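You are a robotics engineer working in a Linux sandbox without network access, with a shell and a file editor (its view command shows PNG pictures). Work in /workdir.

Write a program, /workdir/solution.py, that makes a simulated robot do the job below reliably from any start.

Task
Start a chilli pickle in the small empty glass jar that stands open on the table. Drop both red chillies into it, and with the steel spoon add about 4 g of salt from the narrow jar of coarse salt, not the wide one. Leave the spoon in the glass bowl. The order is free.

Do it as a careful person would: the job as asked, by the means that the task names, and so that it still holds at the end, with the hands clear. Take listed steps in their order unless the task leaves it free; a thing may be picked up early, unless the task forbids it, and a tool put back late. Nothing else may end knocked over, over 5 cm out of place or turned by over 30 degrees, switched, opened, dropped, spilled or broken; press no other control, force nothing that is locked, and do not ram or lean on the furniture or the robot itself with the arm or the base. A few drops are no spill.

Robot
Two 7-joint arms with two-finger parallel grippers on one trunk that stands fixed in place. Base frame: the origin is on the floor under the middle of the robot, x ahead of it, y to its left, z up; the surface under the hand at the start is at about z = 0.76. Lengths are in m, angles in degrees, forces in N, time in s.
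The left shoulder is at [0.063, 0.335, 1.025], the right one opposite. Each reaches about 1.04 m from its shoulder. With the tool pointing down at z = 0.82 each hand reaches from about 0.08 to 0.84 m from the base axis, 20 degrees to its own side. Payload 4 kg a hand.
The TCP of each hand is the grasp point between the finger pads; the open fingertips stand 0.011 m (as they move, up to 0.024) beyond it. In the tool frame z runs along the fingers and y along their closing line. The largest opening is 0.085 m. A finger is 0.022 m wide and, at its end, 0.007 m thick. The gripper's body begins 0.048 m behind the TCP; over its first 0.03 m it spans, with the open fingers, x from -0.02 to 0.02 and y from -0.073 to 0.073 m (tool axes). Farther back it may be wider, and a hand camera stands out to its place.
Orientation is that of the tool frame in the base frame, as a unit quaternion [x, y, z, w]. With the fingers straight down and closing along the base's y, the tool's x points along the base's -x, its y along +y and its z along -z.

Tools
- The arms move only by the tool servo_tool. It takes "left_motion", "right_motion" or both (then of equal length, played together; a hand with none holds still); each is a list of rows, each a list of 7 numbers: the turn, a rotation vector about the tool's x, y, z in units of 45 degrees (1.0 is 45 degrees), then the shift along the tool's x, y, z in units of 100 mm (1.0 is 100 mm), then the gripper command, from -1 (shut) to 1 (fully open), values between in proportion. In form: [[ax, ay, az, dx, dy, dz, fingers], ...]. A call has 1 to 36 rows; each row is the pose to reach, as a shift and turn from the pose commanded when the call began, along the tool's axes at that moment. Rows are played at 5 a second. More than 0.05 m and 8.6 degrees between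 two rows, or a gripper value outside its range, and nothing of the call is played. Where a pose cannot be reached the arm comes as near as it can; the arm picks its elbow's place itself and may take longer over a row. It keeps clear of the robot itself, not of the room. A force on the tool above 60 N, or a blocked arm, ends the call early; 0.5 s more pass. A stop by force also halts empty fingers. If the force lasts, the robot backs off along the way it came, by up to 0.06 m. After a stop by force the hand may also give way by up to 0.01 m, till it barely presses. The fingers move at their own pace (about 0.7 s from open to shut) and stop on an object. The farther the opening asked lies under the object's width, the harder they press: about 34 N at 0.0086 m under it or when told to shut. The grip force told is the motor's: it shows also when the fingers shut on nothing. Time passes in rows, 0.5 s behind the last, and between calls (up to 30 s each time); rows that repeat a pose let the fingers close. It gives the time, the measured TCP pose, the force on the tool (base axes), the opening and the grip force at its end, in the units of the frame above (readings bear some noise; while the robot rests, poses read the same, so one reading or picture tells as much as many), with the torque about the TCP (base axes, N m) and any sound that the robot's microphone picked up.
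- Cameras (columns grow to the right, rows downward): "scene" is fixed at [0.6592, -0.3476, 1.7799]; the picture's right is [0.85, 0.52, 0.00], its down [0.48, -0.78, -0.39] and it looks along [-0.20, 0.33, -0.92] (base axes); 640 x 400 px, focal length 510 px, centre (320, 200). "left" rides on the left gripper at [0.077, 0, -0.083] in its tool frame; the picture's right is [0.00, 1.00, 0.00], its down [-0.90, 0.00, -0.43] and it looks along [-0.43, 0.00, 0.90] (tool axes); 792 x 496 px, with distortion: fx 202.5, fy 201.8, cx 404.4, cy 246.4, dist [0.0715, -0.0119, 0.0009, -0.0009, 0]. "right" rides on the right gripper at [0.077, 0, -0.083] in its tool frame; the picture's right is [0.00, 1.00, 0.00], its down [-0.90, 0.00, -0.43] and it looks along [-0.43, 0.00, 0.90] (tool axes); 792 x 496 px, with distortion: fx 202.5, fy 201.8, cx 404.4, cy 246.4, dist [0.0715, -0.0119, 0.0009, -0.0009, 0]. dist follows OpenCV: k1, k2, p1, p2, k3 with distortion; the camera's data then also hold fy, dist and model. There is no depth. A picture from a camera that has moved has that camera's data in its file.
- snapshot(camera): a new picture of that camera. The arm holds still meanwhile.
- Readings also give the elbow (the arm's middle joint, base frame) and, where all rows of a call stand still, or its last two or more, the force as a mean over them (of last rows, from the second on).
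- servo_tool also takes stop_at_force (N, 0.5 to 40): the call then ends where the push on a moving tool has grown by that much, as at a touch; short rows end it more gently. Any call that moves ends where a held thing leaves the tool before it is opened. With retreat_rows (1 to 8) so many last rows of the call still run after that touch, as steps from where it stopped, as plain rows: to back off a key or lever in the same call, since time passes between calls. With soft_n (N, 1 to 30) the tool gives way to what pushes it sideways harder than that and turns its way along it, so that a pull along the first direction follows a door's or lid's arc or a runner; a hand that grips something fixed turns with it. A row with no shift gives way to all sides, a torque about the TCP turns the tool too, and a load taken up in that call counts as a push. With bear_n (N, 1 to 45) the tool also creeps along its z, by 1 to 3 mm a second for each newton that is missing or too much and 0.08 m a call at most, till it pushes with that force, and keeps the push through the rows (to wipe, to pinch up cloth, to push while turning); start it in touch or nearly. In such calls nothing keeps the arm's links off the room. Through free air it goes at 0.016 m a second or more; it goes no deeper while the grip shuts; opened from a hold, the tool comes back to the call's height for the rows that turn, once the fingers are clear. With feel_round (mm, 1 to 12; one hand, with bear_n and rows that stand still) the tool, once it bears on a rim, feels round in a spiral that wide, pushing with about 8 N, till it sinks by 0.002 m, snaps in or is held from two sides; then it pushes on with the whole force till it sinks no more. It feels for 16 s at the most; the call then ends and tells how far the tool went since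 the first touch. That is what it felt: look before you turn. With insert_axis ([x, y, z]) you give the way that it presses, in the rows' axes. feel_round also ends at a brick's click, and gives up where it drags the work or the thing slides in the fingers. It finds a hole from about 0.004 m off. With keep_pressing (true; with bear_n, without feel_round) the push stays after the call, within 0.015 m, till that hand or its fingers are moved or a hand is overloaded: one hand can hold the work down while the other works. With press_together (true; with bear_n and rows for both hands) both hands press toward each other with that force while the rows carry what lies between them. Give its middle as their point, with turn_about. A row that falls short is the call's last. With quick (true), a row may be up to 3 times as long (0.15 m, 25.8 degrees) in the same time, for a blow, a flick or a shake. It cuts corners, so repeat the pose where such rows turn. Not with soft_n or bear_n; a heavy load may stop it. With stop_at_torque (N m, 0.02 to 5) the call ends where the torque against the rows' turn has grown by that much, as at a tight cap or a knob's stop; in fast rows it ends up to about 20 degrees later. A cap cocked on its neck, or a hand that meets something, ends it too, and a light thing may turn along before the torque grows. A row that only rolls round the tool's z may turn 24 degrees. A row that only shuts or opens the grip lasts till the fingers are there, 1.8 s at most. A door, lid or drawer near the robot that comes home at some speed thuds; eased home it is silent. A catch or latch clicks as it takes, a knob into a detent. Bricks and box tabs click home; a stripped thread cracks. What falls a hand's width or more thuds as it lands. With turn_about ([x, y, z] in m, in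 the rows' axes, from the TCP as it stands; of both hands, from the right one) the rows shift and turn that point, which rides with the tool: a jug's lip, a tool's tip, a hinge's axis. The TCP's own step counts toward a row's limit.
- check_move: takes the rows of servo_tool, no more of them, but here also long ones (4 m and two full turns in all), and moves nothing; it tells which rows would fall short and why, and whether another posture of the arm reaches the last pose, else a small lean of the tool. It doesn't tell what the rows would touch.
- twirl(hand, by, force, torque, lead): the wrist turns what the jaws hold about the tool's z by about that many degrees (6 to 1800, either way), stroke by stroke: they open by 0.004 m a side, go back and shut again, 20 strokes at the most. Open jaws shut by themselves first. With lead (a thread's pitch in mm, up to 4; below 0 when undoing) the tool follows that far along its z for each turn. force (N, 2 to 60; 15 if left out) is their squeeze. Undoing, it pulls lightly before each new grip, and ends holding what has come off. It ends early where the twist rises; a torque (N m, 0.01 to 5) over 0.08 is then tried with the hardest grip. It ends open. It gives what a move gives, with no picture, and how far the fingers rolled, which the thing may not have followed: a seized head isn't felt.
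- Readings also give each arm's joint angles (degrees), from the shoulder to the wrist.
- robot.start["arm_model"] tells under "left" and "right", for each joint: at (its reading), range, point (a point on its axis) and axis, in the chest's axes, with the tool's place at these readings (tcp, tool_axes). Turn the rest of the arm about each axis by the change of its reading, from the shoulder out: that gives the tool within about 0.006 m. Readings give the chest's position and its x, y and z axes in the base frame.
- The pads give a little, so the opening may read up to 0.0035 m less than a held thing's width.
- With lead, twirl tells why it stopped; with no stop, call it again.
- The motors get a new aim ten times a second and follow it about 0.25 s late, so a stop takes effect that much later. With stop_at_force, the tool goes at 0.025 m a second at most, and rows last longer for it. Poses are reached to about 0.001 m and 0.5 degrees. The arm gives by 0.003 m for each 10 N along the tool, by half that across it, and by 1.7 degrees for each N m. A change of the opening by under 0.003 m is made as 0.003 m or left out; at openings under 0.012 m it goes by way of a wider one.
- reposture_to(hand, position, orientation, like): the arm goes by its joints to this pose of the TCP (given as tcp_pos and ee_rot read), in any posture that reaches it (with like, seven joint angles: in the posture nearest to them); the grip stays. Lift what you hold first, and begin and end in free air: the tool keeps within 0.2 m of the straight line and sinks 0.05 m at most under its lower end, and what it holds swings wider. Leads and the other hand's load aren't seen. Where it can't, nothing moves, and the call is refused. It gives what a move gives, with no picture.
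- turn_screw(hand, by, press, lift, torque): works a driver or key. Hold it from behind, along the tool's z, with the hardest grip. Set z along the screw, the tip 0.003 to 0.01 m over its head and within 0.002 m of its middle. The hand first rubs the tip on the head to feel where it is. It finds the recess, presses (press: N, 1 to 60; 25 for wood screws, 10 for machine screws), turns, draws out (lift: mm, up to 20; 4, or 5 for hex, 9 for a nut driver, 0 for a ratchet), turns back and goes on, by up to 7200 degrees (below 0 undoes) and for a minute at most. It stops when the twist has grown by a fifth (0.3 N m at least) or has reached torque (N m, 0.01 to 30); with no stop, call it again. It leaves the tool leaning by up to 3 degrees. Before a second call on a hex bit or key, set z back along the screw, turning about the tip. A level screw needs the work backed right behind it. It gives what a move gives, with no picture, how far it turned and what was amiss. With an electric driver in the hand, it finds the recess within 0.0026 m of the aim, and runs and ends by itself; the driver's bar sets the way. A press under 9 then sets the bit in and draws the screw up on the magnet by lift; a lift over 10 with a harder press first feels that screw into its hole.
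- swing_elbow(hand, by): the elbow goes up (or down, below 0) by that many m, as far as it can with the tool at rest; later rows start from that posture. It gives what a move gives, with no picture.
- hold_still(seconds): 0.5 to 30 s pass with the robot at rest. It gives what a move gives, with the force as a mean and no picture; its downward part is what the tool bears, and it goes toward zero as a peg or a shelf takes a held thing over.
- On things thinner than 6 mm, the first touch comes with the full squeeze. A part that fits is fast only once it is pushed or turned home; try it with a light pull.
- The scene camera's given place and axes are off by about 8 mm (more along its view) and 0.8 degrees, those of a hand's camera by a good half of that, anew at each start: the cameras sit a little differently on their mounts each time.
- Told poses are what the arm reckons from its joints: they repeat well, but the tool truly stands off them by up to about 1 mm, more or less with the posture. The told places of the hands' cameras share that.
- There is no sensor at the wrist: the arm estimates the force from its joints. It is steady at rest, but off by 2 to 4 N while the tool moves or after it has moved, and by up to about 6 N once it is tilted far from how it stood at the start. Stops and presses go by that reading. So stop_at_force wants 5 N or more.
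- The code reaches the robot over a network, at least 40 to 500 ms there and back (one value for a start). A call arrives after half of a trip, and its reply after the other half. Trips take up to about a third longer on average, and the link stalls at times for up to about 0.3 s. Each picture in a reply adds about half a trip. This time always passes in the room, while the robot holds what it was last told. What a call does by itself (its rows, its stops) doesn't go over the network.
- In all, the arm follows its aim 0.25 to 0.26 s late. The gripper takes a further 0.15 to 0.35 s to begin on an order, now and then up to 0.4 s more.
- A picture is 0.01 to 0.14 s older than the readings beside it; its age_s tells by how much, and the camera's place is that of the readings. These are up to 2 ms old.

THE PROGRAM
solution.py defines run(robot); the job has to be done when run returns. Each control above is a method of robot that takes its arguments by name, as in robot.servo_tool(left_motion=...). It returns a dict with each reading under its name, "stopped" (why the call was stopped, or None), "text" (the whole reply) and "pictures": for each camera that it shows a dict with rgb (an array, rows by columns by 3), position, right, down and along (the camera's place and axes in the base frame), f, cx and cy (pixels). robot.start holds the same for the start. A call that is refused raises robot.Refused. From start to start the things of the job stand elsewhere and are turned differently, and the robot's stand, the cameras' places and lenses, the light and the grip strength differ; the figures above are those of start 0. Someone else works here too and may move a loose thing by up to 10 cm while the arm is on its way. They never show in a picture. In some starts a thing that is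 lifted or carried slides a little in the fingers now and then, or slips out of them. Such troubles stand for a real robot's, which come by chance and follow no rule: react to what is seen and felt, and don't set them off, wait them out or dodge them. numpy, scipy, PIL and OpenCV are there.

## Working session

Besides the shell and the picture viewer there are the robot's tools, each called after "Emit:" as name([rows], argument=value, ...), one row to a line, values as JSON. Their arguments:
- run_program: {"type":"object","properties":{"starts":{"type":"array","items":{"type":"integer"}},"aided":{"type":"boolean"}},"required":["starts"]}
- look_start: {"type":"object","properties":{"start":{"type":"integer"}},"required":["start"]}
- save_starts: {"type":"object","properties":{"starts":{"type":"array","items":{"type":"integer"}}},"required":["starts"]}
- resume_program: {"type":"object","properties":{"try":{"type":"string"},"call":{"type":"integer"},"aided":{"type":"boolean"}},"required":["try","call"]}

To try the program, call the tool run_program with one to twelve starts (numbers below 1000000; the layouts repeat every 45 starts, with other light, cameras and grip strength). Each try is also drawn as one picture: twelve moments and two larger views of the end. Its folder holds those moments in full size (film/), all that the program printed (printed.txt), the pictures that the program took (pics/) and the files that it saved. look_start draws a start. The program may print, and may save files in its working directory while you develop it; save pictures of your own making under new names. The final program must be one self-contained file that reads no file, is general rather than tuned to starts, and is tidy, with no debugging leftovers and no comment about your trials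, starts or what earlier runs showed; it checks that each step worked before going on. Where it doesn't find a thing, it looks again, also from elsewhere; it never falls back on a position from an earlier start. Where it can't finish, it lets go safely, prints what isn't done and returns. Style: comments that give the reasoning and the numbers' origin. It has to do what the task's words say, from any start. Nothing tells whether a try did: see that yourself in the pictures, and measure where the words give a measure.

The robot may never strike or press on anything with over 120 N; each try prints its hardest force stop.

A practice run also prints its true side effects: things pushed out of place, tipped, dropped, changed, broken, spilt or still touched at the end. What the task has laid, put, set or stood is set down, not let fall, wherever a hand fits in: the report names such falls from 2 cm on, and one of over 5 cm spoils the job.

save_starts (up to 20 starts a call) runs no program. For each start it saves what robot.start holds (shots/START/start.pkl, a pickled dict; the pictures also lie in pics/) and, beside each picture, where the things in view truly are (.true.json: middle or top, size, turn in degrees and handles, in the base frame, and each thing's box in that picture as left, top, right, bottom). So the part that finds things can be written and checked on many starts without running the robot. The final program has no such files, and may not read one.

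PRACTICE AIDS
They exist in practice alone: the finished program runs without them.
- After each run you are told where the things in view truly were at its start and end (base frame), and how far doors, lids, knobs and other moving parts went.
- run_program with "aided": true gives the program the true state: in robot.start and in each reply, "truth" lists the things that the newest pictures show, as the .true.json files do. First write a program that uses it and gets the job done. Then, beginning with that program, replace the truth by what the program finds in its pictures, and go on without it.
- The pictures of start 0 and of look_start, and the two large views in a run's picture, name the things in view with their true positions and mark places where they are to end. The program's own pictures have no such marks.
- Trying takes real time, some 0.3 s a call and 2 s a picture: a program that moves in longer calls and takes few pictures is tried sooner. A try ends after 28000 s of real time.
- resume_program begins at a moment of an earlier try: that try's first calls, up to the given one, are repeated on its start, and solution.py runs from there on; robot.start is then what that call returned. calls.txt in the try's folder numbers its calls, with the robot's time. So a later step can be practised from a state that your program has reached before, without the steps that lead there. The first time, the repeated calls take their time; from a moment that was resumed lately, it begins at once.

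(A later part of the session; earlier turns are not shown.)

```bash
cd /workdir; cat src/10_geometry.py src/20_camera.py src/30_arms.py
```

```text
import itertools

import cv2
import numpy as np
from scipy import ndimage
from scipy.optimize import least_squares, minimize
from scipy.spatial import cKDTree
from scipy.spatial.transform import Rotation

UP = np.array([0.0, 0.0, 1.0])
HANDS = ("left", "right")
OTHER = {"left": "right", "right": "left"}
TABLE = 0.76


def unit(v):
    v = np.asarray(v, float)
    return v / np.linalg.norm(v)


def heading(azimuth, dip=0.0):
    """Unit vector at that azimuth, dip degrees below the level."""
    a, d = np.radians(azimuth), np.radians(dip)
    return np.array([np.cos(a) * np.cos(d), np.sin(a) * np.cos(d), -np.sin(d)])


def azimuth_of(v):
    return float(np.degrees(np.arctan2(v[1], v[0])))


def dip_of(v):
    return float(np.degrees(np.arcsin(np.clip(-unit(v)[2], -1, 1))))


def wrap(degrees):
    return (degrees + 180.0) % 360.0 - 180.0


def turn(axis, degrees):
    return Rotation.from_rotvec(unit(axis) * np.radians(degrees)).as_matrix()


def axes(z, x):
    """Rotation whose third column is z and whose first is as near to x as can be."""
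    z = unit(z)
    x = unit(np.asarray(x, float) - z * np.dot(x, z))
    return np.column_stack([x, np.cross(z, x), z])


def pose(position=(0, 0, 0), rotation=np.eye(3)):
    T = np.eye(4)
    T[:3, :3], T[:3, 3] = rotation, position
    return T


def inverse(T):
    return pose(-T[:3, :3].T @ T[:3, 3], T[:3, :3].T)


def carry(T, points):
    return np.asarray(points, float) @ T[:3, :3].T + T[:3, 3]


def shifted(T, by):
    return pose(T[:3, 3] + by, T[:3, :3])


def swung(T, point, axis, degrees):
    """T turned about the line through point."""
    R = turn(axis, degrees)
    return pose(point + R @ (T[:3, 3] - point), R @ T[:3, :3])


def gap(A, B):
    """Distance (m) and angle (degrees) between two poses."""
    cos = (np.trace(A[:3, :3].T @ B[:3, :3]) - 1) / 2
    return np.linalg.norm(A[:3, 3] - B[:3, 3]), np.degrees(np.arccos(np.clip(cos, -1, 1)))


def line(A, B, step=0.04, swing=7.5):
    """Poses from A (left out) to B, no more than step and swing apart."""
    distance, angle = gap(A, B)
    n = max(1, int(np.ceil(max(distance / step, angle / swing))))
    spin = Rotation.from_matrix(A[:3, :3].T @ B[:3, :3]).as_rotvec()
    return [pose(A[:3, 3] + (B[:3, 3] - A[:3, 3]) * k / n,
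                 A[:3, :3] @ Rotation.from_rotvec(spin * k / n).as_matrix()) for k in range(1, n + 1)]


def route(poses, step=0.04, swing=7.5):
    return [T for A, B in zip(poses, poses[1:]) for T in line(A, B, step, swing)]


def circle(centre, radius, normal=UP, n=72):
    R = axes(normal, [0.36, 0.8, 0.48])
    t = np.arange(n) * 2 * np.pi / n
    return np.asarray(centre) + radius * (np.outer(np.cos(t), R[:, 0]) + np.outer(np.sin(t), R[:, 1]))


# ---------------------------------------------------------------- cameras

class Picture:
    """One picture with its camera. mount (shift and rotation vector, camera axes) is the
    correction to the told place; all pictures of a camera share the same array."""

    def __init__(self, data, mount, name, tool, opening):
        self.name, self.mount, self.tool, self.opening = name, mount, tool, opening
        self.rgb = np.ascontiguousarray(data["rgb"])
        told = np.column_stack([data["right"], data["down"], data["along"]])
        self.told = pose(data["position"], Rotation.from_matrix(told).as_matrix())
        self.focal = np.array([data["f"], data.get("fy", data["f"])])
        self.centre = np.array([data["cx"], data["cy"]]) - 0.5
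        self.dist = np.array(data.get("dist", np.zeros(5)), float)
        self.cover = []         # balls (x, y, z, radius) round what the hand holds, where that is in the way

    def place(self, mount=None):
        m = self.mount if mount is None else mount
        return self.told @ pose(m[:3], Rotation.from_rotvec(m[3:]).as_matrix())

    @property
    def eye(self):
        return self.place()[:3, 3]

    def project(self, points):
        c = carry(inverse(self.place()), points)
        x, y = np.moveaxis(c[..., :2] / np.maximum(c[..., 2:], 1e-4), -1, 0)
        r = np.minimum(x * x + y * y, 6.0)      # beyond the corners the polynomial folds back
        k1, k2, p1, p2 = self.dist[:4]
        g = 1 + k1 * r + k2 * r * r
        return np.stack([x * g + 2 * p1 * x * y + p2 * (r + 2 * x * x),
                         y * g + 2 * p2 * x * y + p1 * (r + 2 * y * y)], -1) * self.focal + self.centre

    def bearings(self, pixels):
        """Lines of sight in the camera's own axes."""
        seen = ((np.asarray(pixels, float) - self.centre) / self.focal).reshape(-1, 1, 2)
        flat = cv2.undistortPointsIter(seen, np.eye(3), self.dist, None, None, (1, 20, 0))[:, 0]
        return np.column_stack([flat, np.ones(len(flat))])

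    def on_level(self, pixels, z):
        T = self.place()
        rays = self.bearings(pixels) @ T[:3, :3].T
        return T[:3, 3] + rays * ((z - T[2, 3]) / rays[:, 2])[:, None]

    def sample(self, image, points):
        pixels = self.project(points).astype(np.float32)
        count = pixels.size // 2
        flat = np.resize(pixels, (-(-count // 512), 512, 2))        # remap takes no very long rows
        values = cv2.remap(image, flat, None, cv2.INTER_LINEAR).reshape((-1,) + image.shape[2:])
        return values[:count].reshape(pixels.shape[:-1] + image.shape[2:])

    def free(self):
        """1 where the picture shows the room and not the camera's own gripper. The outline is that
        of a finger and its link (y and z in mm, on the tool's upper face), drawn 3 mm too large."""
        mask = np.ones(self.rgb.shape[:2], np.uint8)
        half = 500 * self.opening
        tip = 25 - 13 * (half / 42.5) ** 3          # the fingers draw back as they open
        side = np.array([[0, -44], [0.75 * half - 3, -42], [0.75 * half - 3, tip - 19], [half - 4, tip], [half + 9, tip],
                         [half + 15, tip - 13], [half + 16, tip - 39], [half + 31, tip - 42], [half + 37, tip - 47],
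                         [64 + half / 3, -62], [64 + half / 3, -75], [0, -75]])
        shapes = [carry(self.tool, np.column_stack([np.full(len(side), 11), side * [sign, 1]]) / 1000) for sign in (-1, 1)]
        shapes += [circle(centre, radius, centre - self.eye, 16) for *centre, radius in self.cover
                   if (centre - self.eye) @ self.told[:3, 2] > radius]
        for shape in shapes:
            cv2.fillPoly(mask, [np.int32(self.project(shape))], 0)
        return mask

    def shows(self, points):
        return self.sample(self.free().astype(np.float32), points) > 0.99

    def grain(self, points):
        """Size of a pixel at these points, on a level surface (mean of both directions)."""
        rays = np.asarray(points) - self.eye
        distance = np.linalg.norm(rays, axis=-1)
        return distance / self.focal[0] / np.sqrt(np.maximum(-rays[..., 2] / distance, 0.05))


class Grid:
    """Level raster in the base frame: rows run along x, columns along y."""

    def __init__(self, low, high, step):
        self.low, self.step = np.array(low[:2], float), step
        self.shape = tuple(int(round((b - a) / step)) + 1 for a, b in zip(low[:2], high[:2]))

    @classmethod
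    def around(cls, centre, reach, step):
        return cls(np.array(centre[:2]) - reach, np.array(centre[:2]) + reach, step)

    def points(self, z):
        cells = np.moveaxis(np.indices(self.shape), 0, -1)
        return self.at(cells, z)

    def at(self, cells, z):
        xy = self.low + np.asarray(cells, float) * self.step
        return np.concatenate([xy, np.full(xy.shape[:-1] + (1,), z)], -1)

    def cell(self, points):
        return (np.asarray(points)[..., :2] - self.low) / self.step


def blur(image, sigma):
    return cv2.GaussianBlur(image, (0, 0), sigma)


def peak(score):
    """Place of the highest value, to a fraction of a cell."""
    i, j = np.unravel_index(np.argmax(score), score.shape)
    place = np.array([i, j], float)
    if 0 < i < score.shape[0] - 1 and 0 < j < score.shape[1] - 1:
        for k, (a, b, c) in enumerate((score[i - 1:i + 2, j], score[i, j - 1:j + 2])):
            place[k] += 0.5 * (a - c) / min(a - 2 * b + c, -1e-9)
    return place, float(score[i, j])


def cloth_matches(a, b, reach):
    """Spots of the tablecloth seen in both pictures, as lines of sight in each. reach (cells)
    stays under half of the pattern's 4 cm repeat."""
    grid = Grid((0.15, -0.7), (1.25, 0.7), 0.002)
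    points = grid.points(TABLE)
    grains = [p.grain(points) for p in (a, b)]
    usable = a.shows(points) & b.shows(points) & (np.maximum(*grains) < 0.0045)
    half = 13
    usable = cv2.erode(usable.astype(np.uint8), np.ones((2 * half + 7,) * 2, np.uint8), borderValue=0)
    usable[:half + reach + 1] = usable[-half - reach - 1:] = 0
    usable[:, :half + reach + 1] = usable[:, -half - reach - 1:] = 0
    if not usable.any():
        return None
    flat = [blur(p.sample(np.log(p.rgb[..., 1].astype(np.float32) + 12), points), 0.9) for p in (a, b)]
    flat = [f - blur(f, 6) for f in flat]
    corners = cv2.goodFeaturesToTrack(flat[0], 150, 0.02, 12, mask=usable, blockSize=13)
    found = []
    for j, i in [] if corners is None else corners[:, 0].astype(int):
        w = half + reach
        score = cv2.matchTemplate(flat[1][i - w:i + w + 1, j - w:j + w + 1],
                                  flat[0][i - half:i + half + 1, j - half:j + half + 1], cv2.TM_CCOEFF_NORMED)
        place, best = peak(score)
        if best > 0.75 and np.abs(place - reach).max() < reach - 0.5:
            found.append([i, j, i + place[0] - reach, j + place[1] - reach, np.hypot(grains[0][i, j], grains[1][i, j])])
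    if len(found) < 8:
        return None
    found = np.array(found)
    return (a, b, a.bearings(a.project(grid.at(found[:, :2], TABLE))),
            b.bearings(b.project(grid.at(found[:, 2:4], TABLE))), found[:, 4])


def calibrate(pictures, mounts):
    """Finds how each camera sits on its mount: with the right mounts, a spot of the cloth lies
    at the same place in all pictures. The priors are the told errors of the cameras. Returns the
    number of spots that agree."""
    names = sorted({p.name for p in pictures})
    spread = np.tile([0.003, 0.003, 0.006, 0.006, 0.006, 0.006], len(names))

    def misfit(x, pairs):
        trial = dict(zip(names, (x * spread).reshape(-1, 6)))
        parts = [x]
        for a, b, seen_a, seen_b, size in pairs:
            spots = []
            for p, seen in ((a, seen_a), (b, seen_b)):
                T = p.place(trial[p.name])
                rays = seen @ T[:3, :3].T
                spots.append(T[:2, 3] + rays[:, :2] * ((TABLE - T[2, 3]) / rays[:, 2:]))
            error = (spots[0] - spots[1]) / (0.3 * size[:, None] + 0.0003)
            parts.append((error / (1 + np.sum(error ** 2, 1, keepdims=True) / 4) ** 0.35).ravel())
        return np.concatenate(parts)

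    x = np.concatenate([mounts[n] for n in names]) / spread
    agreeing = 0
    for reach in (10, 4):
        pairs = [m for a, b in itertools.combinations(pictures, 2) for m in [cloth_matches(a, b, reach)] if m]
        if not pairs:
            break
        fit = least_squares(misfit, x, args=(pairs,), max_nfev=25)
        x = fit.x
        for n, m in zip(names, (x * spread).reshape(-1, 6)):
            mounts[n][:] = m
        agreeing = int(np.sum(np.hypot(*fit.fun[len(x):].reshape(-1, 2).T) < 1.2))
    return agreeing


# ---------------------------------------------------------------- the arms and what is in their way

class Arm:
    """Kinematics of one arm from the told model. Every method works on a batch of postures."""

    def __init__(self, start, hand):
        model, chest = start["arm_model"][hand], np.array(start["chest position"])
        self.zero, self.limits = np.radians(model["at"]), np.radians(model["range"])
        self.points = np.array(model["point"]) + chest
        self.axes = np.array([unit(a) for a in model["axis"]])
        self.shoulder = self.points[1]
        self.tool = pose(np.array(model["tcp"]) + chest,
                         Rotation.from_matrix(np.array(model["tool_axes"]).T).as_matrix())
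        self.twists = np.zeros((7, 4, 4))
        for twist, axis, point in zip(self.twists, self.axes, self.points):
            twist[:3, :3] = np.cross(axis, np.eye(3)).T
            twist[:3, 3] = -np.cross(axis, point)

    def forward(self, q):
        """Tool pose, and a point and the direction of each joint axis."""
        t = (q - self.zero)[..., None, None]
        links = np.eye(4) + np.sin(t) * self.twists + (1 - np.cos(t)) * (self.twists @ self.twists)
        for i in range(1, 7):
            links[..., i, :, :] = links[..., i - 1, :, :] @ links[..., i, :, :]
        R = links[..., :3, :3]
        return (links[..., 6, :, :] @ self.tool, (R @ self.points[..., None])[..., 0] + links[..., :3, 3],
                (R @ self.axes[..., None])[..., 0])

    def approach(self, q, goal, rounds, frozen=()):
        """Least joint motion toward the goals, which is also how the robot follows its rows.
        Returns the postures and how far they fall short (m; a radian counts as 0.3 m)."""
        for k in range(rounds + 1):
            T, points, directions = self.forward(q)
            spin = Rotation.from_matrix(goal[:, :3, :3] @ T[:, :3, :3].transpose(0, 2, 1)).as_rotvec()
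            error = np.hstack([goal[:, :3, 3] - T[:, :3, 3], 0.3 * spin])
            if k == rounds:
                return q, np.linalg.norm(error, axis=1)
            J = np.concatenate([np.cross(directions, T[:, None, :3, 3] - points), 0.3 * directions], 2)
            J[:, list(frozen)] = 0
            step = (J @ np.linalg.solve(J.transpose(0, 2, 1) @ J + 1e-4 * np.eye(6), error[..., None]))[..., 0]
            step *= np.minimum(1, 0.4 / (np.abs(step).max(1, keepdims=True) + 1e-9))
            q = np.clip(q + step, *self.limits.T)

    def follow(self, q, paths):
        """Postures and shortfalls along paths of tool poses; short paths wait at their end."""
        postures, shortfalls = [], []
        for k in range(max(map(len, paths))):
            q, short = self.approach(q, np.array([p[min(k, len(p) - 1)] for p in paths]), 3)
            postures.append(q)
            shortfalls.append(short)
        return np.stack(postures, 1), np.stack(shortfalls, 1)

    def upright(self, goals):
        """For each goal the two postures with the elbow on top: wrist bent one way or the other."""
        goals = np.repeat(np.array(goals), 2, 0)
        upper, fore, hand = 0.421, 0.314, 0.31          # link lengths, from the told model
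        wrist = goals[:, :3, 3] - hand * goals[:, :3, 2] - self.shoulder
        span = np.clip(np.linalg.norm(wrist, axis=1), 0.25, 0.73)
        q = np.zeros((len(goals), 7))
        q[:, 0] = -np.arctan2(wrist[:, 1], wrist[:, 0])
        q[:, 1] = (np.arctan2(np.hypot(wrist[:, 0], wrist[:, 1]), wrist[:, 2])
                   - np.arccos((upper ** 2 + span ** 2 - fore ** 2) / (2 * upper * span)))
        q[:, 3] = np.arccos((span ** 2 - upper ** 2 - fore ** 2) / (2 * upper * fore))
< truncated lines 341-379 >
...nds on the table: a height map of everything that hides the cloth, and the glass
    things, which hide nothing, as upright cylinders (x, y, radius, top)."""
    UNSEEN = TABLE + 0.125      # where the cloth was not seen, something as tall as the jars may stand

    def __init__(self):
        self.grid = Grid((0.1, -0.8), (1.3, 0.8), 0.005)
        self.heights = np.full(self.grid.shape, self.UNSEEN)
        self.cloth = self.heights == TABLE          # where bare cloth was seen
        self.glass = {}

    def survey(self, pictures):
        """Where two pictures show the same piece of cloth, both lines of sight to it are free.
        The map holds the highest point that no such line passes through."""
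        fine = Grid((0.1, -0.8), (1.3, 0.8), 0.0025)
        points = fine.points(TABLE)
        flats, usable = [], []
        for p in pictures:
            flat = blur(p.sample(np.log(p.rgb[..., 1].astype(np.float32) + 12), points), 1.3)
            flats.append(flat - blur(flat, 5))
            usable.append(p.shows(points) & (p.grain(points) < 0.006))
        cloth = np.zeros((len(pictures),) + fine.shape, np.float32)
        for a, b in itertools.combinations(range(len(pictures)), 2):
            alike = 2 * blur(flats[a] * flats[b], 3) / (blur(flats[a] ** 2 + flats[b] ** 2, 3) + 0.0004)
            same = cv2.morphologyEx(np.uint8((alike > 0.75) & usable[a] & usable[b]), cv2.MORPH_OPEN, np.ones((7, 7)))
            cloth[[a, b]] += same
        levels = np.arange(TABLE + 0.01, self.UNSEEN, 0.01)
        solid = np.ones((len(levels),) + self.grid.shape, bool)
        for layer, z in zip(solid, levels):
            for p, seen in zip(pictures, cloth):
                cells = fine.cell(p.eye + (self.grid.points(z) - p.eye) * (p.eye[2] - TABLE) / (p.eye[2] - z))
                layer &= cv2.remap(seen, np.float32(cells[..., 1]), np.float32(cells[..., 0]), cv2.INTER_NEAREST) == 0
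        # What floats was only hidden: a thing stands on the table, and overhangs its foot by 15 mm at most.
        solid = ndimage.binary_opening(solid, np.ones((1, 3, 3)))
        standing = solid & ndimage.maximum_filter(np.logical_and.accumulate(solid), (1, 7, 7))
        self.heights = np.max(np.where(standing, levels[:, None, None] + 0.005, TABLE), 0)
        self.cloth = self.heights == TABLE

    def clear(self, centre, radius):
        self.heights[np.linalg.norm(self.grid.points(0)[..., :2] - centre[:2], axis=-1) < radius] = TABLE

    def open_up(self, centre, radius):
        """Round a small thing on open cloth, what counts as unseen is the air beyond the table's edge."""
        parts = ndimage.label(self.heights > TABLE)[0]
        unseen = np.isin(parts, parts[self.heights > self.UNSEEN - 0.005])
        self.heights[unseen & (np.linalg.norm(self.grid.points(0)[..., :2] - centre[:2], axis=-1) < radius)] = TABLE

    def height(self, points):
        cells = np.rint(self.grid.cell(points)).astype(int)
        return self.heights[tuple(np.clip(cells[..., k], 0, self.grid.shape[k] - 1) for k in (0, 1))]

    def crowding(self, balls, margin, skip=()):
        """How deep (m) the balls, grown by margin, reach into things, at the worst."""
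        centres, radii = balls[..., :3], balls[..., 3] + margin
        worst = np.zeros(radii.shape)
        low = centres[..., 2] - radii < self.UNSEEN
        c, r = centres[low], radii[low]
        deep = np.zeros(len(r))
        underside = np.vstack([-UP, circle(-0.55 * UP, 0.83, n=8)])
        for direction in underside:
            points = c + r[:, None] * direction
            top = self.height(points)
            deep = np.maximum(deep, np.where(top > TABLE, top, TABLE - margin - 0.006) - points[:, 2])
        deep = np.minimum(deep, 0.012)          # the map is coarse and errs on the tall side
        for name, (x, y, radius, top) in self.glass.items():
            if name not in skip:
                outside = np.hypot(c[:, 0] - x, c[:, 1] - y) - radius
                above = c[:, 2] - top
                away = np.where(np.maximum(outside, above) > 0,
                                np.hypot(np.maximum(outside, 0), np.maximum(above, 0)), np.maximum(outside, above))
                deep = np.maximum(deep, r - away)
        worst[low] = deep
        return worst


class GiveUp(Exception):
    """A step cannot be done; the text says why."""


class Hands:
    """The robot: its readings, its pictures, and moves that are checked against the model first."""

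    def __init__(self, robot):
        self.robot, self.now = robot, robot.start
        self.arms = {h: Arm(robot.start, h) for h in HANDS}
        self.aim = {h: self.tool(h) for h in HANDS}
        self.grip = {h: 1.0 for h in HANDS}
        self.load = {h: [] for h in HANDS}
        self.mounts = {name: np.zeros(6) for name in HANDS}
        self.room = Room()
        self.stop = None            # why the last move was stopped

    def tool(self, hand):
        return pose(self.now[hand + "_tcp_pos"], Rotation.from_quat(self.now[hand + "_ee_rot"]).as_matrix())

    def joints(self, hand):
        return np.radians(self.now[hand + "_joint angles"])

    def opening(self, hand):
        return self.now[hand + "_gripper_width"]

    def picture(self, camera, reply=None):
        reply = reply or self.robot.snapshot(camera=camera)
        return Picture(reply["pictures"][camera], self.mounts[camera], camera, self.tool(camera), self.opening(camera))

    def play(self, hand, path, opening=None, **options):
        """Runs the tool through these poses. Returns whether it got to the last one."""
        if opening is not None:
            self.grip[hand] = float(np.clip(opening / 0.0425 - 1, -1, 1))
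        for first in range(0, len(path), 36):
            part = path[first:first + 36]
            steps = [inverse(self.aim[hand]) @ T for T in part]
            rows = [[*map(float, Rotation.from_matrix(S[:3, :3]).as_rotvec() / (np.pi / 4)),
                     *map(float, S[:3, 3] / 0.1), self.grip[hand]] for S in steps]
            self.now = self.robot.servo_tool(**{hand + "_motion": rows}, **options)
            self.stop = self.now["stopped"]
            if "blocked" in (self.stop or ""):      # the arm swings back to where it was stopped
                self.now = self.robot.hold_still(seconds=1.0)
            distance, angle = gap(part[-1], self.tool(hand))
            while not self.stop and (distance > 0.003 or angle > 1.5):      # near full stretch the arm settles slowly
                DEBUG('   LATE', hand, round(distance, 4), round(angle, 1), self.now['time_s'])
                self.now, before = self.robot.hold_still(seconds=0.5), distance + 0.002 * angle
                distance, angle = gap(part[-1], self.tool(hand))
                if distance + 0.002 * angle > before - 0.0005:
                    break
            # Rows count from the commanded pose, which becomes the measured one after a stop.
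            self.aim[hand] = part[-1] if not self.stop and distance < 0.003 and angle < 1.5 else self.tool(hand)
            if self.stop or distance > 0.008 or angle > 3:
                return False
        return True

    def move(self, hand, *poses, step=0.04, swing=7.5, **options):
        return self.play(hand, route([self.aim[hand], *poses], step, swing), **options)

    def fingers(self, hand, opening):
        """A row that only works the fingers lasts till they are there."""
        self.play(hand, [self.aim[hand]], opening)
        return self.opening(hand)

    def clearance(self, hand, balls, skip=()):
        """For each way, how near (m) the hand and the forearm come to the rest of the robot."""
        other = OTHER[hand]
        # The arms' own posts and the mast between them, as seen in the scene picture.
        fixed = [(x, y, z, 0.05) for x, y in ((0.06, 0.33), (0.06, -0.33), (-0.02, 0)) for z in (0.8, 0.88, 0.96)]
        fixed = np.array(fixed + [(-0.02, 0, z, 0.04) for z in np.arange(1.04, 1.6, 0.08)])
        if other not in skip:
            fixed = np.vstack([fixed, self.arms[other].balls(self.joints(other), self.opening(other), self.load[other])])
        flat = balls[..., :-4, :].reshape(-1, 4)
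        apart = np.sqrt(np.maximum(np.sum(flat[:, :3] ** 2, 1)[:, None] + np.sum(fixed[:, :3] ** 2, 1)
                                   - 2 * flat[:, :3] @ fixed[:, :3].T, 0)) - flat[:, 3:] - fixed[:, 3]
        return apart.min(1).reshape(len(balls), -1).min(1)

    def costs(self, hand, postures, shortfalls, opening, skip):
        """One number for each way through these postures; over 100 it must not be taken."""
        arm = self.arms[hand]
        balls = arm.balls(postures, opening, self.load[hand])
        apart = self.clearance(hand, balls, skip)
        deep = self.room.crowding(balls, 0.012, skip).max(1)
        jerk = np.degrees(np.abs(np.diff(postures, axis=1, prepend=postures[:, :1]))).max((1, 2))
        return (arm.strain(postures).max(1) + arm.strain(postures[:, -1]) + 1000 * (shortfalls.max(1) > 0.003)
                + np.sum((deep / 0.003) ** 2, 1) + 200 * (deep.max(1) > 0.0121)
                + (np.maximum(0, 0.02 - apart) / 0.003) ** 2 + (np.maximum(0, jerk - 18) / 10) ** 2)

    def rank(self, hand, options, opening=None, skip=()):
        """options are (penalty, key poses). Tries each from the elbow-up postures at its first pose;
        returns (cost, index, posture) of those that can be done, best first."""
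        arm = self.arms[hand]
        starts = arm.upright([keys[0] for _, keys in options])
        paths = [[keys[0]] + route(keys, 0.04, 12) for _, keys in options for _ in range(2)]
        cost = self.costs(hand, *arm.follow(starts, paths), opening or self.opening(hand), skip)
        total = cost + np.repeat([penalty for penalty, _ in options], 2)
        return [(total[k], k // 2, starts[k]) for k in np.argsort(total) if cost[k] < 100]

    def reach(self, hand, options, opening=None, skip=(), steady=False, step=0.045, swing=8.0):
        """Brings the tool to the first pose of the best option and returns that option's index.
        Ways there are straight or by the joints, and arched more or less; steady allows only
        straight ones, which keep a load level."""
        arm, here, q = self.arms[hand], self.aim[hand], self.joints(hand)
        width = opening or self.opening(hand)
        ranked = self.rank(hand, options, opening, skip)
        if not ranked:
            raise GiveUp("the %s hand has no clear way to the place" % hand)
        ways = []
        for _, index, goal in ranked[:10]:
            first = options[index][1][0]
            shapes = [line(here, first, 0.02, 4)]
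            if not steady:
                shapes.append(list(arm.forward(np.linspace(q, goal, 40)[1:-1])[0]) + [first])
            for shape, arch in itertools.product(shapes, (0, 0.06, 0.13)):
                rise = arch * np.minimum(1, 5 * np.minimum(s := np.linspace(0, 1, len(shape) + 1)[1:], 1 - s))
                ways.append((index, thin([here] + [shifted(T, UP * z) for T, z in zip(shape, rise)], step, swing)))
        postures, shortfalls = arm.follow(np.tile(q, (len(ways), 1)), [way for _, way in ways])
        # What the hand is bound for (skip) is kept clear of on the way, unless the hand starts from it.
        cost, careful = (self.costs(hand, postures, shortfalls, width, s) for s in (skip, set(skip) & set(HANDS)))
        # With the elbow raised on arrival, what comes after depends only on which way the wrist is bent.
        after = {(index, goal[5] > 0): total for total, index, goal in ranked}
        total = np.minimum(careful, 500) + 1000 * (cost >= 100) + [
            after.get((index, end[5] > 0), 1000) + 0.03 * len(way) for (index, way), end in zip(ways, postures[:, -1])]
        index, way = ways[int(np.argmin(total))]
        if total.min() < (1000 if steady else ranked[0][0] + 12):
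            if not self.play(hand, way, opening):
                raise GiveUp("the %s hand did not get through" % hand)
            self.raise_elbow(hand)
            if steady or self.can(hand, options[index][1], skip):
                return index
        elif steady:
            raise GiveUp("the %s hand has no level way to the place" % hand)
        self.change_posture(hand, options[ranked[0][1]][1][0], ranked[0][2], opening)
        return ranked[0][1]

    def can(self, hand, keys, skip=()):
        """Whether the tool can go through these poses from the present posture."""
        way = self.arms[hand].follow(self.joints(hand)[None], [route([self.aim[hand], *keys], 0.04, 12)])
        return self.costs(hand, *way, self.opening(hand), skip)[0] < 100

    def raise_elbow(self, hand):
        """Following the tool lets the elbow drift aside, and the more so the further it has drifted."""
        arm = self.arms[hand]
        elbows = arm.forward(np.vstack([arm.upright([self.aim[hand]])[0], self.joints(hand)]))[1][:, 3]
        if elbows[0, 2] - elbows[1, 2] > 0.015:
            self.now = self.robot.swing_elbow(hand=hand, by=float(elbows[0, 2] - elbows[1, 2]))
            DEBUG('   elbow', hand, (elbows[0] - elbows[1]).round(3), np.degrees(self.joints(hand)).round(), gap(self.aim[hand], self.tool(hand)), self.now['time_s'])

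    def change_posture(self, hand, target, goal, opening):
        """Goes by the joints, high above everything, where following the tool ends in a bad posture."""
        arm = self.arms[hand]
        raised, high = (shifted(T, UP * max(0, 1.05 - T[2, 3])) for T in (self.aim[hand], target))
        first, like = arm.follow(np.array([self.joints(hand), goal]), [line(self.aim[hand], raised), line(target, high)])[0][:, -1]
        way = np.vstack([np.linspace(self.joints(hand), first, 5), np.linspace(first, like, 25)])
        if self.clearance(hand, arm.balls(way[None], self.opening(hand), self.load[hand]))[0] < 0:
            raise GiveUp("the %s arm has no room to change its posture" % hand)
        if raised[2, 3] > self.aim[hand][2, 3] + 0.01:
            self.move(hand, raised)
        try:
            self.now = self.robot.reposture_to(
                hand=hand, position=high[:3, 3].tolist(), like=np.degrees(like).tolist(),
                orientation=Rotation.from_matrix(high[:3, :3]).as_quat().tolist())
        except self.robot.Refused as refusal:
            raise GiveUp("the %s arm cannot change its posture (%s)" % (hand, refusal))
        self.aim[hand] = self.tool(hand)
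        if not self.move(hand, target, opening=opening):
            raise GiveUp("the %s hand did not get through" % hand)


def thin(poses, step, swing):
    """As few rows as step and swing allow along these poses (the first is left out)."""
    fine = route(poses, step / 4, swing / 4)
    rows, last = [], poses[0]
    for T, following in zip(fine, fine[1:]):
        distance, angle = gap(last, following)
        if distance > step or angle > swing:
            rows.append(last := T)
    return rows + [poses[-1]]
```

```bash
cd /workdir; sed -n 60,105p src/30_arms.py; cat src/40_seeing.py src/45_spoon.py
```

```text
        q = np.zeros((len(goals), 7))
        q[:, 0] = -np.arctan2(wrist[:, 1], wrist[:, 0])
        q[:, 1] = (np.arctan2(np.hypot(wrist[:, 0], wrist[:, 1]), wrist[:, 2])
                   - np.arccos((upper ** 2 + span ** 2 - fore ** 2) / (2 * upper * span)))
        q[:, 3] = np.arccos((span ** 2 - upper ** 2 - fore ** 2) / (2 * upper * fore))
        # The three wrist joints are Euler angles about their axes as they stand at zero.
        T, _, directions = self.forward(q)
        z, y = directions[:, 4], directions[:, 5]
        y = y - z * np.sum(y * z, 1, keepdims=True)
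        B = np.stack([np.cross(y, z), y, z], 2)
        rest = B.transpose(0, 2, 1) @ goals[:, :3, :3] @ T[:, :3, :3].transpose(0, 2, 1) @ B
        side = np.tile([1.0, -1.0], len(goals) // 2)
        q[:, 4] = np.arctan2(side * rest[:, 1, 2], side * rest[:, 0, 2])
        q[:, 5] = side * np.arccos(np.clip(rest[:, 2, 2], -1, 1))
        q[:, 6] = np.arctan2(side * rest[:, 2, 1], -side * rest[:, 2, 0]) * np.sign(np.sum(z * directions[:, 6], 1))
        return self.approach(np.clip(q, *self.limits.T), goals, 6)[0]

    def strain(self, q):
        """Cost of a posture: joints near their ends, the arm nearly stretched, the elbow swung aside."""
        room = np.degrees(np.minimum(q - self.limits[:, 0], self.limits[:, 1] - q))
        stretched = np.maximum(0, 30 - np.degrees(q[..., 3])) / 20
        return np.sum((np.maximum(0, 14 - room) / 8) ** 2, -1) + stretched ** 2 + (q[..., 2] / 1.3) ** 2

    def balls(self, q, opening, load):
        """The arm, the hand and its load as balls (x, y, z, radius). The hand's are measured from
        side views: fingers, knuckles, body, the camera, the boxes beside and behind it."""
        half = opening / 2
        hand = [(0, s * y, z, r) for s in (-1, 1) for y, z, r in
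                ((half + 0.004, 0.005, 0.011), (half + 0.012, -0.02, 0.014), (0.03 + 0.55 * half, -0.055, 0.02))]
        hand += [(0, 0, -0.078, 0.028), (0, 0, -0.125, 0.039), (0, 0, -0.18, 0.038), (0, 0, -0.24, 0.041),
                 (0.082, 0, -0.097, 0.026), (-0.04, 0, -0.098, 0.022),
                 (0.065, 0.025, -0.152, 0.027), (0.065, -0.025, -0.152, 0.027)]
        hand = np.array(hand + list(load))
        T, points, _ = self.forward(q)
        centres = hand[:, :3] @ np.swapaxes(T[..., :3, :3], -1, -2) + T[..., None, :3, 3]
        shoulder, elbow, wrist = (points[..., i:i + 1, :] for i in (1, 3, 5))
        share = np.array([[0.25], [0.5], [0.75], [1.0]])
        centres = np.concatenate([centres, elbow + share * (wrist - elbow), shoulder + share * (elbow - shoulder)], -2)
        radii = np.concatenate([hand[:, 3], [0.05, 0.05, 0.05, 0.056, 0.055, 0.055, 0.055, 0.062]])
        return np.concatenate([centres, np.broadcast_to(radii[:, None], centres.shape[:-1] + (1,))], -1)


class Room:
    """What stands on the table: a height map of everything that hides the cloth, and the glass
    things, which hide nothing, as upright cylinders (x, y, radius, top)."""
    UNSEEN = TABLE + 0.125      # where the cloth was not seen, something as tall as the jars may stand


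# ---------------------------------------------------------------- finding the things

# Radius and height of the dark line that each vessel's rim draws, and the radius of its body.
RIMS = {"empty jar": (0.0344, 0.878, 0.040), "salt jar": (0.0305, 0.8835, 0.0375), "glass bowl": (0.0638, 0.8114, 0.065)}
BED = 0.797                 # height of the salt's surface in the standing jar
POD_RADIUS = 0.0045
WORKTOP = np.array([0.72, 0.0]), 0.6        # middle and half width of the part of the table that is in reach


def shade(picture):
    """Log brightness in the mix of colours in which the cloth's red and white nearly cancel,
    so that what darkens the cloth stands out."""
    return np.log(picture.rgb.astype(np.float32) + 8) @ np.float32([3.0, -1.4, -0.6])


def slid(image, rows, columns):
    """Each cell gets the value that lies so many cells on."""
    return cv2.warpAffine(image, np.float32([[1, 0, columns], [0, 1, rows]]), image.shape[::-1],
                          flags=cv2.INTER_LINEAR | cv2.WARP_INVERSE_MAP)


def ring_votes(picture, grid, radius, z):
    """For a ring round each cell: the share of it that shows as a thin dark line (0 to 1), and
    the weight of that finding, which grows with sharpness and with how much of the ring is in view."""
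    points = grid.points(z)
    pixel = picture.grain(points)
    weight = (picture.shows(points) * np.minimum(1, 0.0017 / pixel) ** 2).astype(np.float32)
    flat = blur(picture.sample(blur(shade(picture), 0.5), points), 0.0011 / grid.step)
    scale = (0.002 / grid.step) ** 2
    xx, yy, xy = (cv2.Sobel(flat, cv2.CV_32F, a, b, scale=scale / 4) for a, b in ((0, 2), (2, 0), (1, 1)))
    votes, total = np.zeros((2,) + grid.shape, np.float32)
    for c, s, _ in circle((0, 0, 0), 1, n=48).astype(np.float32):
        across = c * c * xx + 2 * c * s * xy + s * s * yy
        along = xx + yy - across
        dark = np.clip((across - np.abs(along)) / 0.08, -0.5, 1)       # clipped, so a strong edge counts no more
        votes += slid(dark * weight, c * radius / grid.step, s * radius / grid.step)
        total += slid(weight, c * radius / grid.step, s * radius / grid.step)
    return votes / 48, total / 48


def vessel_scores(pictures, name, grid, apart=()):
    """How well that vessel's rim fits round each cell: about 0.5 for the real one, under 0.25 for chance.
    It is a mean over the pictures, and a ring at another height shows in one of them at the most.
    The salt jar must also show its white salt."""
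    votes, total = np.sum([ring_votes(p, grid, *RIMS[name][:2]) for p in pictures], 0)
    score, points = votes / (total + 0.25), grid.points(BED)
    if name == "salt jar":
        white = np.clip((0.5 - fused(pictures, [redness(p) for p in pictures], points)) / 0.3, 0, 1)
        score *= 0.4 + 0.6 * blur(white, 0.01 / grid.step)
    for other in apart:
        score[np.linalg.norm(points[..., :2] - other[:2], axis=-1) < 0.06] = 0
    return score


def find_vessel(pictures, name, near, reach, apart=()):
    """The best place for that vessel's rim within reach of near, and its score."""
    grid = Grid.around(near, reach + RIMS[name][0] + 0.006, 0.001 if reach < 0.05 else 0.002)
    within = np.abs(grid.points(0)[..., :2] - near[:2]).max(-1) <= reach
    cell, best = peak(vessel_scores(pictures, name, grid, apart) * within)
    return grid.at(cell, RIMS[name][1]), best


def redness(picture):
    """How much redder than grey each pixel is, in units of the cloth's range in this picture:
    0 for its palest threads, 1 for its reddest. That takes out the camera's colour cast."""
    red = np.log(picture.rgb.astype(np.float32) + 8) @ np.float32([1, -1, 0])
    points = Grid((0.25, -0.45), (1.1, 0.4), 0.005).points(TABLE)
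    cloth = picture.sample(red, points)[picture.shows(points)]
    cloth = cloth[cloth > 0.02] if np.sum(cloth > 0.02) > 500 else np.array([0.1, 0.75])
    pale, deep = np.percentile(cloth, [8, 88])
    return (red - pale) / (deep - pale)


def fused(pictures, images, points):
    """Mean of the pictures' values at these points, with the sharper ones counting more."""
    weights = [p.shows(points) * (0.002 / p.grain(points)) ** 3 for p in pictures]
    values = [p.sample(image, points) for p, image in zip(pictures, images)]
    return np.float32(np.sum(np.multiply(weights, values), 0) / (sum(weights) + 1e-6))


def find_chillies(pictures, grid):
    """Red pods, reddest first: about 70 by 9 mm and twice as red as the cloth, which the dark spikes
    of pepper are not. Each comes as a pose on its middle, x along it; from afar they blur to 17 mm."""
    points = grid.points(TABLE + POD_RADIUS + 0.0015)
    red = blur(fused(pictures, [redness(p) for p in pictures], points), 0.001 / grid.step)
    parts = ndimage.label(cv2.morphologyEx(np.uint8(red > 1.55), cv2.MORPH_CLOSE, np.ones((3, 3))))[0]
    pods = []
    for k in 1 + np.flatnonzero(np.bincount(parts.ravel())[1:] * grid.step ** 2 > 0.00015):
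        body, strength = points[parts == k], np.percentile(red[parts == k], 80)
        centre = body.mean(0)
        axis = np.linalg.svd(body - centre, full_matrices=False)[2][0]
        side = np.cross(UP, axis)
        s, t = (body - centre) @ axis, (body - centre) @ side
        bend = np.polyfit(s, t, 2)
        length, width = np.ptp(s), 3.5 * np.std(t - np.polyval(bend, s))
        if 0.035 < length < 0.1 and width < 0.025: DEBUG('   cand', centre.round(3), 'len %.3f w %.4f str %.2f' % (length, width, strength))
        if 0.048 < length < 0.09 and width < 0.02 and strength > 1.95:
            middle = centre + bend[2] * side - 0.0015 * UP
            pods.append((strength, pose(middle, axes(UP, axis + bend[1] * side))))
    return [pod for _, pod in sorted(pods, key=lambda found: -found[0])]


def red_in_jar(picture, rim):
    """Area (square m) of chilli red within the jar's outline."""
    outline = np.vstack([circle([*rim[:2], z], 0.036, n=24) for z in (TABLE, rim[2])])
    within = cv2.fillConvexPoly(np.zeros(picture.rgb.shape[:2], np.uint8), cv2.convexHull(np.int32(picture.project(outline))), 1)
    pixel = np.linalg.norm(outline.mean(0) - picture.eye) / picture.focal[0]
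    return float(np.sum(within * picture.free() * (blur(redness(picture), 0.6) > 1.55)) * pixel ** 2)


# The spoon's frame: origin at the handle's end, z along the handle, x toward the hollow side.
# Rows: distance from the end, half width, height over the handle's plane.
# The bowl is an ellipse of 56 by 37 mm, a little narrower toward the tip.
SPOON = np.array([[0, 0, 0], [2, 3, 0], [5, 4.5, 0], [10, 5.7, 0], [18, 6.5, 0], [35, 6.5, 0], [70, 5.8, 0], [85, 4.2, 0],
                  [98, 3, -1.5], [108, 4, -4]] + [[140 + 28 * np.cos(t), 18.5 * np.sin(t) * (1 - 0.065 * np.cos(t)), -4]
                                                  for t in np.linspace(2.8, 0, 18)]) / 1000
SPOON_TIP = np.array([-0.004, 0, 0.168])
SPOON_OVERHANG = 0.0585     # of the handle beyond the glass bowl's rim, when the tip has slid to the far wall
BY_THE_FACES = pose(rotation=turn([0, 0, 1], 90))       # the right tool in the spoon's frame, its camera to the right


def spoon_outline(first, last, step=0.0035):
    """Points on the edge of that stretch of the spoon, and the directions out of it."""
    ring = np.vstack([SPOON[:, ::-1], (SPOON[:, ::-1] * [1, -1, 1])[::-1]])
    run = np.concatenate([[0], np.cumsum(np.linalg.norm(np.diff(ring, axis=0), axis=1))])
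    at = np.arange(0.001, run[-1], step)
    edge, ahead = (np.column_stack([np.interp(at + d, run, c) for c in ring.T]) for d in (0, 0.001))
    out = np.cross(ahead - edge, [1, 0, 0])
    keep = (first <= edge[:, 2]) & (edge[:, 2] <= last)
    return edge[keep], (out / np.linalg.norm(out, axis=1, keepdims=True))[keep]


def steel_features(picture):
    """Redness, log brightness, and whether the gripper is in the way."""
    return np.dstack([blur(redness(picture), 0.6), blur(np.log(picture.rgb[..., 0].astype(np.float32) + 8), 0.6),
                      picture.free().astype(np.float32)])


def outline_score(pictures, features, poses, outline, spread=0.0):
    """How well a steel shape fits at each pose, up to 1: grey inside, and either redder outside or
    a step in brightness. Steel mirrors the room, so it may be the darker or the lighter side."""
    edge, out = outline
    score, count = np.zeros((2, len(poses)))
    for p, feature in zip(pictures, features):
        reach = max(spread, 0.0005, 1.1 * np.linalg.norm(carry(poses[0], edge.mean(0)) - p.eye) / p.focal[0])
        inner, outer = (p.sample(feature, (edge + d * out) @ poses[:, :3, :3].transpose(0, 2, 1) + poses[:, None, :3, 3])
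                        for d in (-min(reach, 0.003), reach))
        seen = (inner[..., 2] * outer[..., 2] > 0.99) * min(1, 0.002 / reach + spread / 0.004)
        grey = np.clip((0.55 - inner[..., 0]) / 0.4, 0, 1)
        step = np.tanh((outer[..., 0] - inner[..., 0]) / 0.4) + np.tanh(np.abs(outer[..., 1] - inner[..., 1]) / 0.5)
        score += np.mean(seen * grey * step / 2, 1)
        count += np.mean(seen, 1)
    return score / (count + 0.15)


def climb(score, start, spread, rounds=6, tries=160):
    """Best parameters near start, by sampling ever closer round the best ones so far."""
    random = np.random.default_rng(0)
    best, spread = np.array(start, float), np.array(spread, float)
    for _ in range(rounds):
        trials = np.vstack([best, best + spread * random.standard_normal((tries, len(best)))])
        top = trials[np.argsort(-score(trials))[:tries // 12]]
        best, spread = top[:4].mean(0), 0.3 * spread + 0.8 * top.std(0)
    return best, float(score(best[None])[0])


def leaning(bowl, x):
    """Poses of a spoon that leans in the bowl, from rows of: the azimuth where it lies on the rim,
    its skew from that radius, how far it sticks out, its lift. Its tip lies 45 mm under the rim."""
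    slope = np.degrees(np.arcsin(0.0452 / (SPOON_TIP[2] - np.clip(x[:, 2], 0.03, 0.1))))
    rim = np.array([bowl[0], bowl[1], 0.8157]) + RIMS["glass bowl"][0] * heading(x[:, 0], 0 * slope).T + np.outer(x[:, 3], UP)
    turns = Rotation.from_euler("ZY", np.column_stack([x[:, 0] + x[:, 1] + 180, slope]), degrees=True).as_matrix()
    poses = np.tile(np.eye(4), (len(x), 1, 1))
    poses[:, :3, :3] = turns @ axes([1, 0, 0], UP)
    poses[:, :3, 3] = rim - x[:, 2:3] * poses[:, :3, 2]
    return poses


def find_leaning_spoon(pictures, bowl):
    features = [steel_features(p) for p in pictures]
    handle, whole = spoon_outline(0, 0.075), spoon_outline(0, 0.125)
    guesses = np.array(list(itertools.product(range(0, 360, 3), range(-30, 31, 5), (0.055, 0.065), [0])))
    guess = guesses[np.argmax(outline_score(pictures, features, leaning(bowl, guesses), handle, 0.003))]

    def score(x):
        return (outline_score(pictures, features, leaning(bowl, x), whole)
                - 0.01 * np.sum(((x[:, 2:] - [SPOON_OVERHANG, 0]) / [0.007, 0.002]) ** 2, 1))

    best, fit = climb(score, guess, [1.5, 3, 0.004, 0.0007])
    DEBUG('   spoon', best.round(4), round(fit, 2))
    return leaning(bowl, best[None])[0], fit


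def held_spoon_poses(x):
    """Poses in the tool frame from rows of: the handle's end (3), its turn in the pads' plane and out of it."""
    poses = np.tile(np.eye(4), (len(x), 1, 1))
    poses[:, :3, :3], poses[:, :3, 3] = Rotation.from_euler("YX", x[:, 3:], degrees=True).as_matrix(), x[:, :3]
    return poses @ inverse(BY_THE_FACES)


def fit_held_spoon(picture, tool, guess):
    """The spoon's pose in the hand whose tool is at that pose, from the other hand's picture, and how
    well it fits. The flat pads leave it free to slide and turn in their plane, and little else."""
    features = [steel_features(picture)]
    distance = np.linalg.norm(carry(tool @ guess, SPOON_TIP) - picture.eye)
    outline = spoon_outline(0.115, 1, 0.0015) if distance < 0.1 else spoon_outline(0.05, 1, 0.0025)
    usual = np.array([guess[0, 3], 0, guess[2, 3], np.degrees(np.arctan2(guess[0, 2], guess[2, 2])), 0])
    loose = np.array([0.002, 0.0004, 0.007, 3.5, 0.6])

    def score(x, spread=0.0):
        return (outline_score([picture], features, tool @ held_spoon_poses(x), outline, spread)
                - 0.004 * np.sum(((x - usual) / loose) ** 2, 1))

    rough, _ = climb(lambda x: score(x, 0.003), usual, loose, rounds=3, tries=500)
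    rough, _ = climb(lambda x: score(x, 0.0015), rough, loose / 3, rounds=2)
    best, fit = max((climb(score, start, [0.001, 0.0003, 0.0015, 0.7, 0.4]) for start in (rough, usual)), key=lambda found: found[1])
    DEBUG('   held spoon', round(distance, 3), best.round(4), round(fit, 2), carry(held_spoon_poses(best[None])[0], SPOON_TIP).round(4))
    return held_spoon_poses(best[None])[0], fit
```

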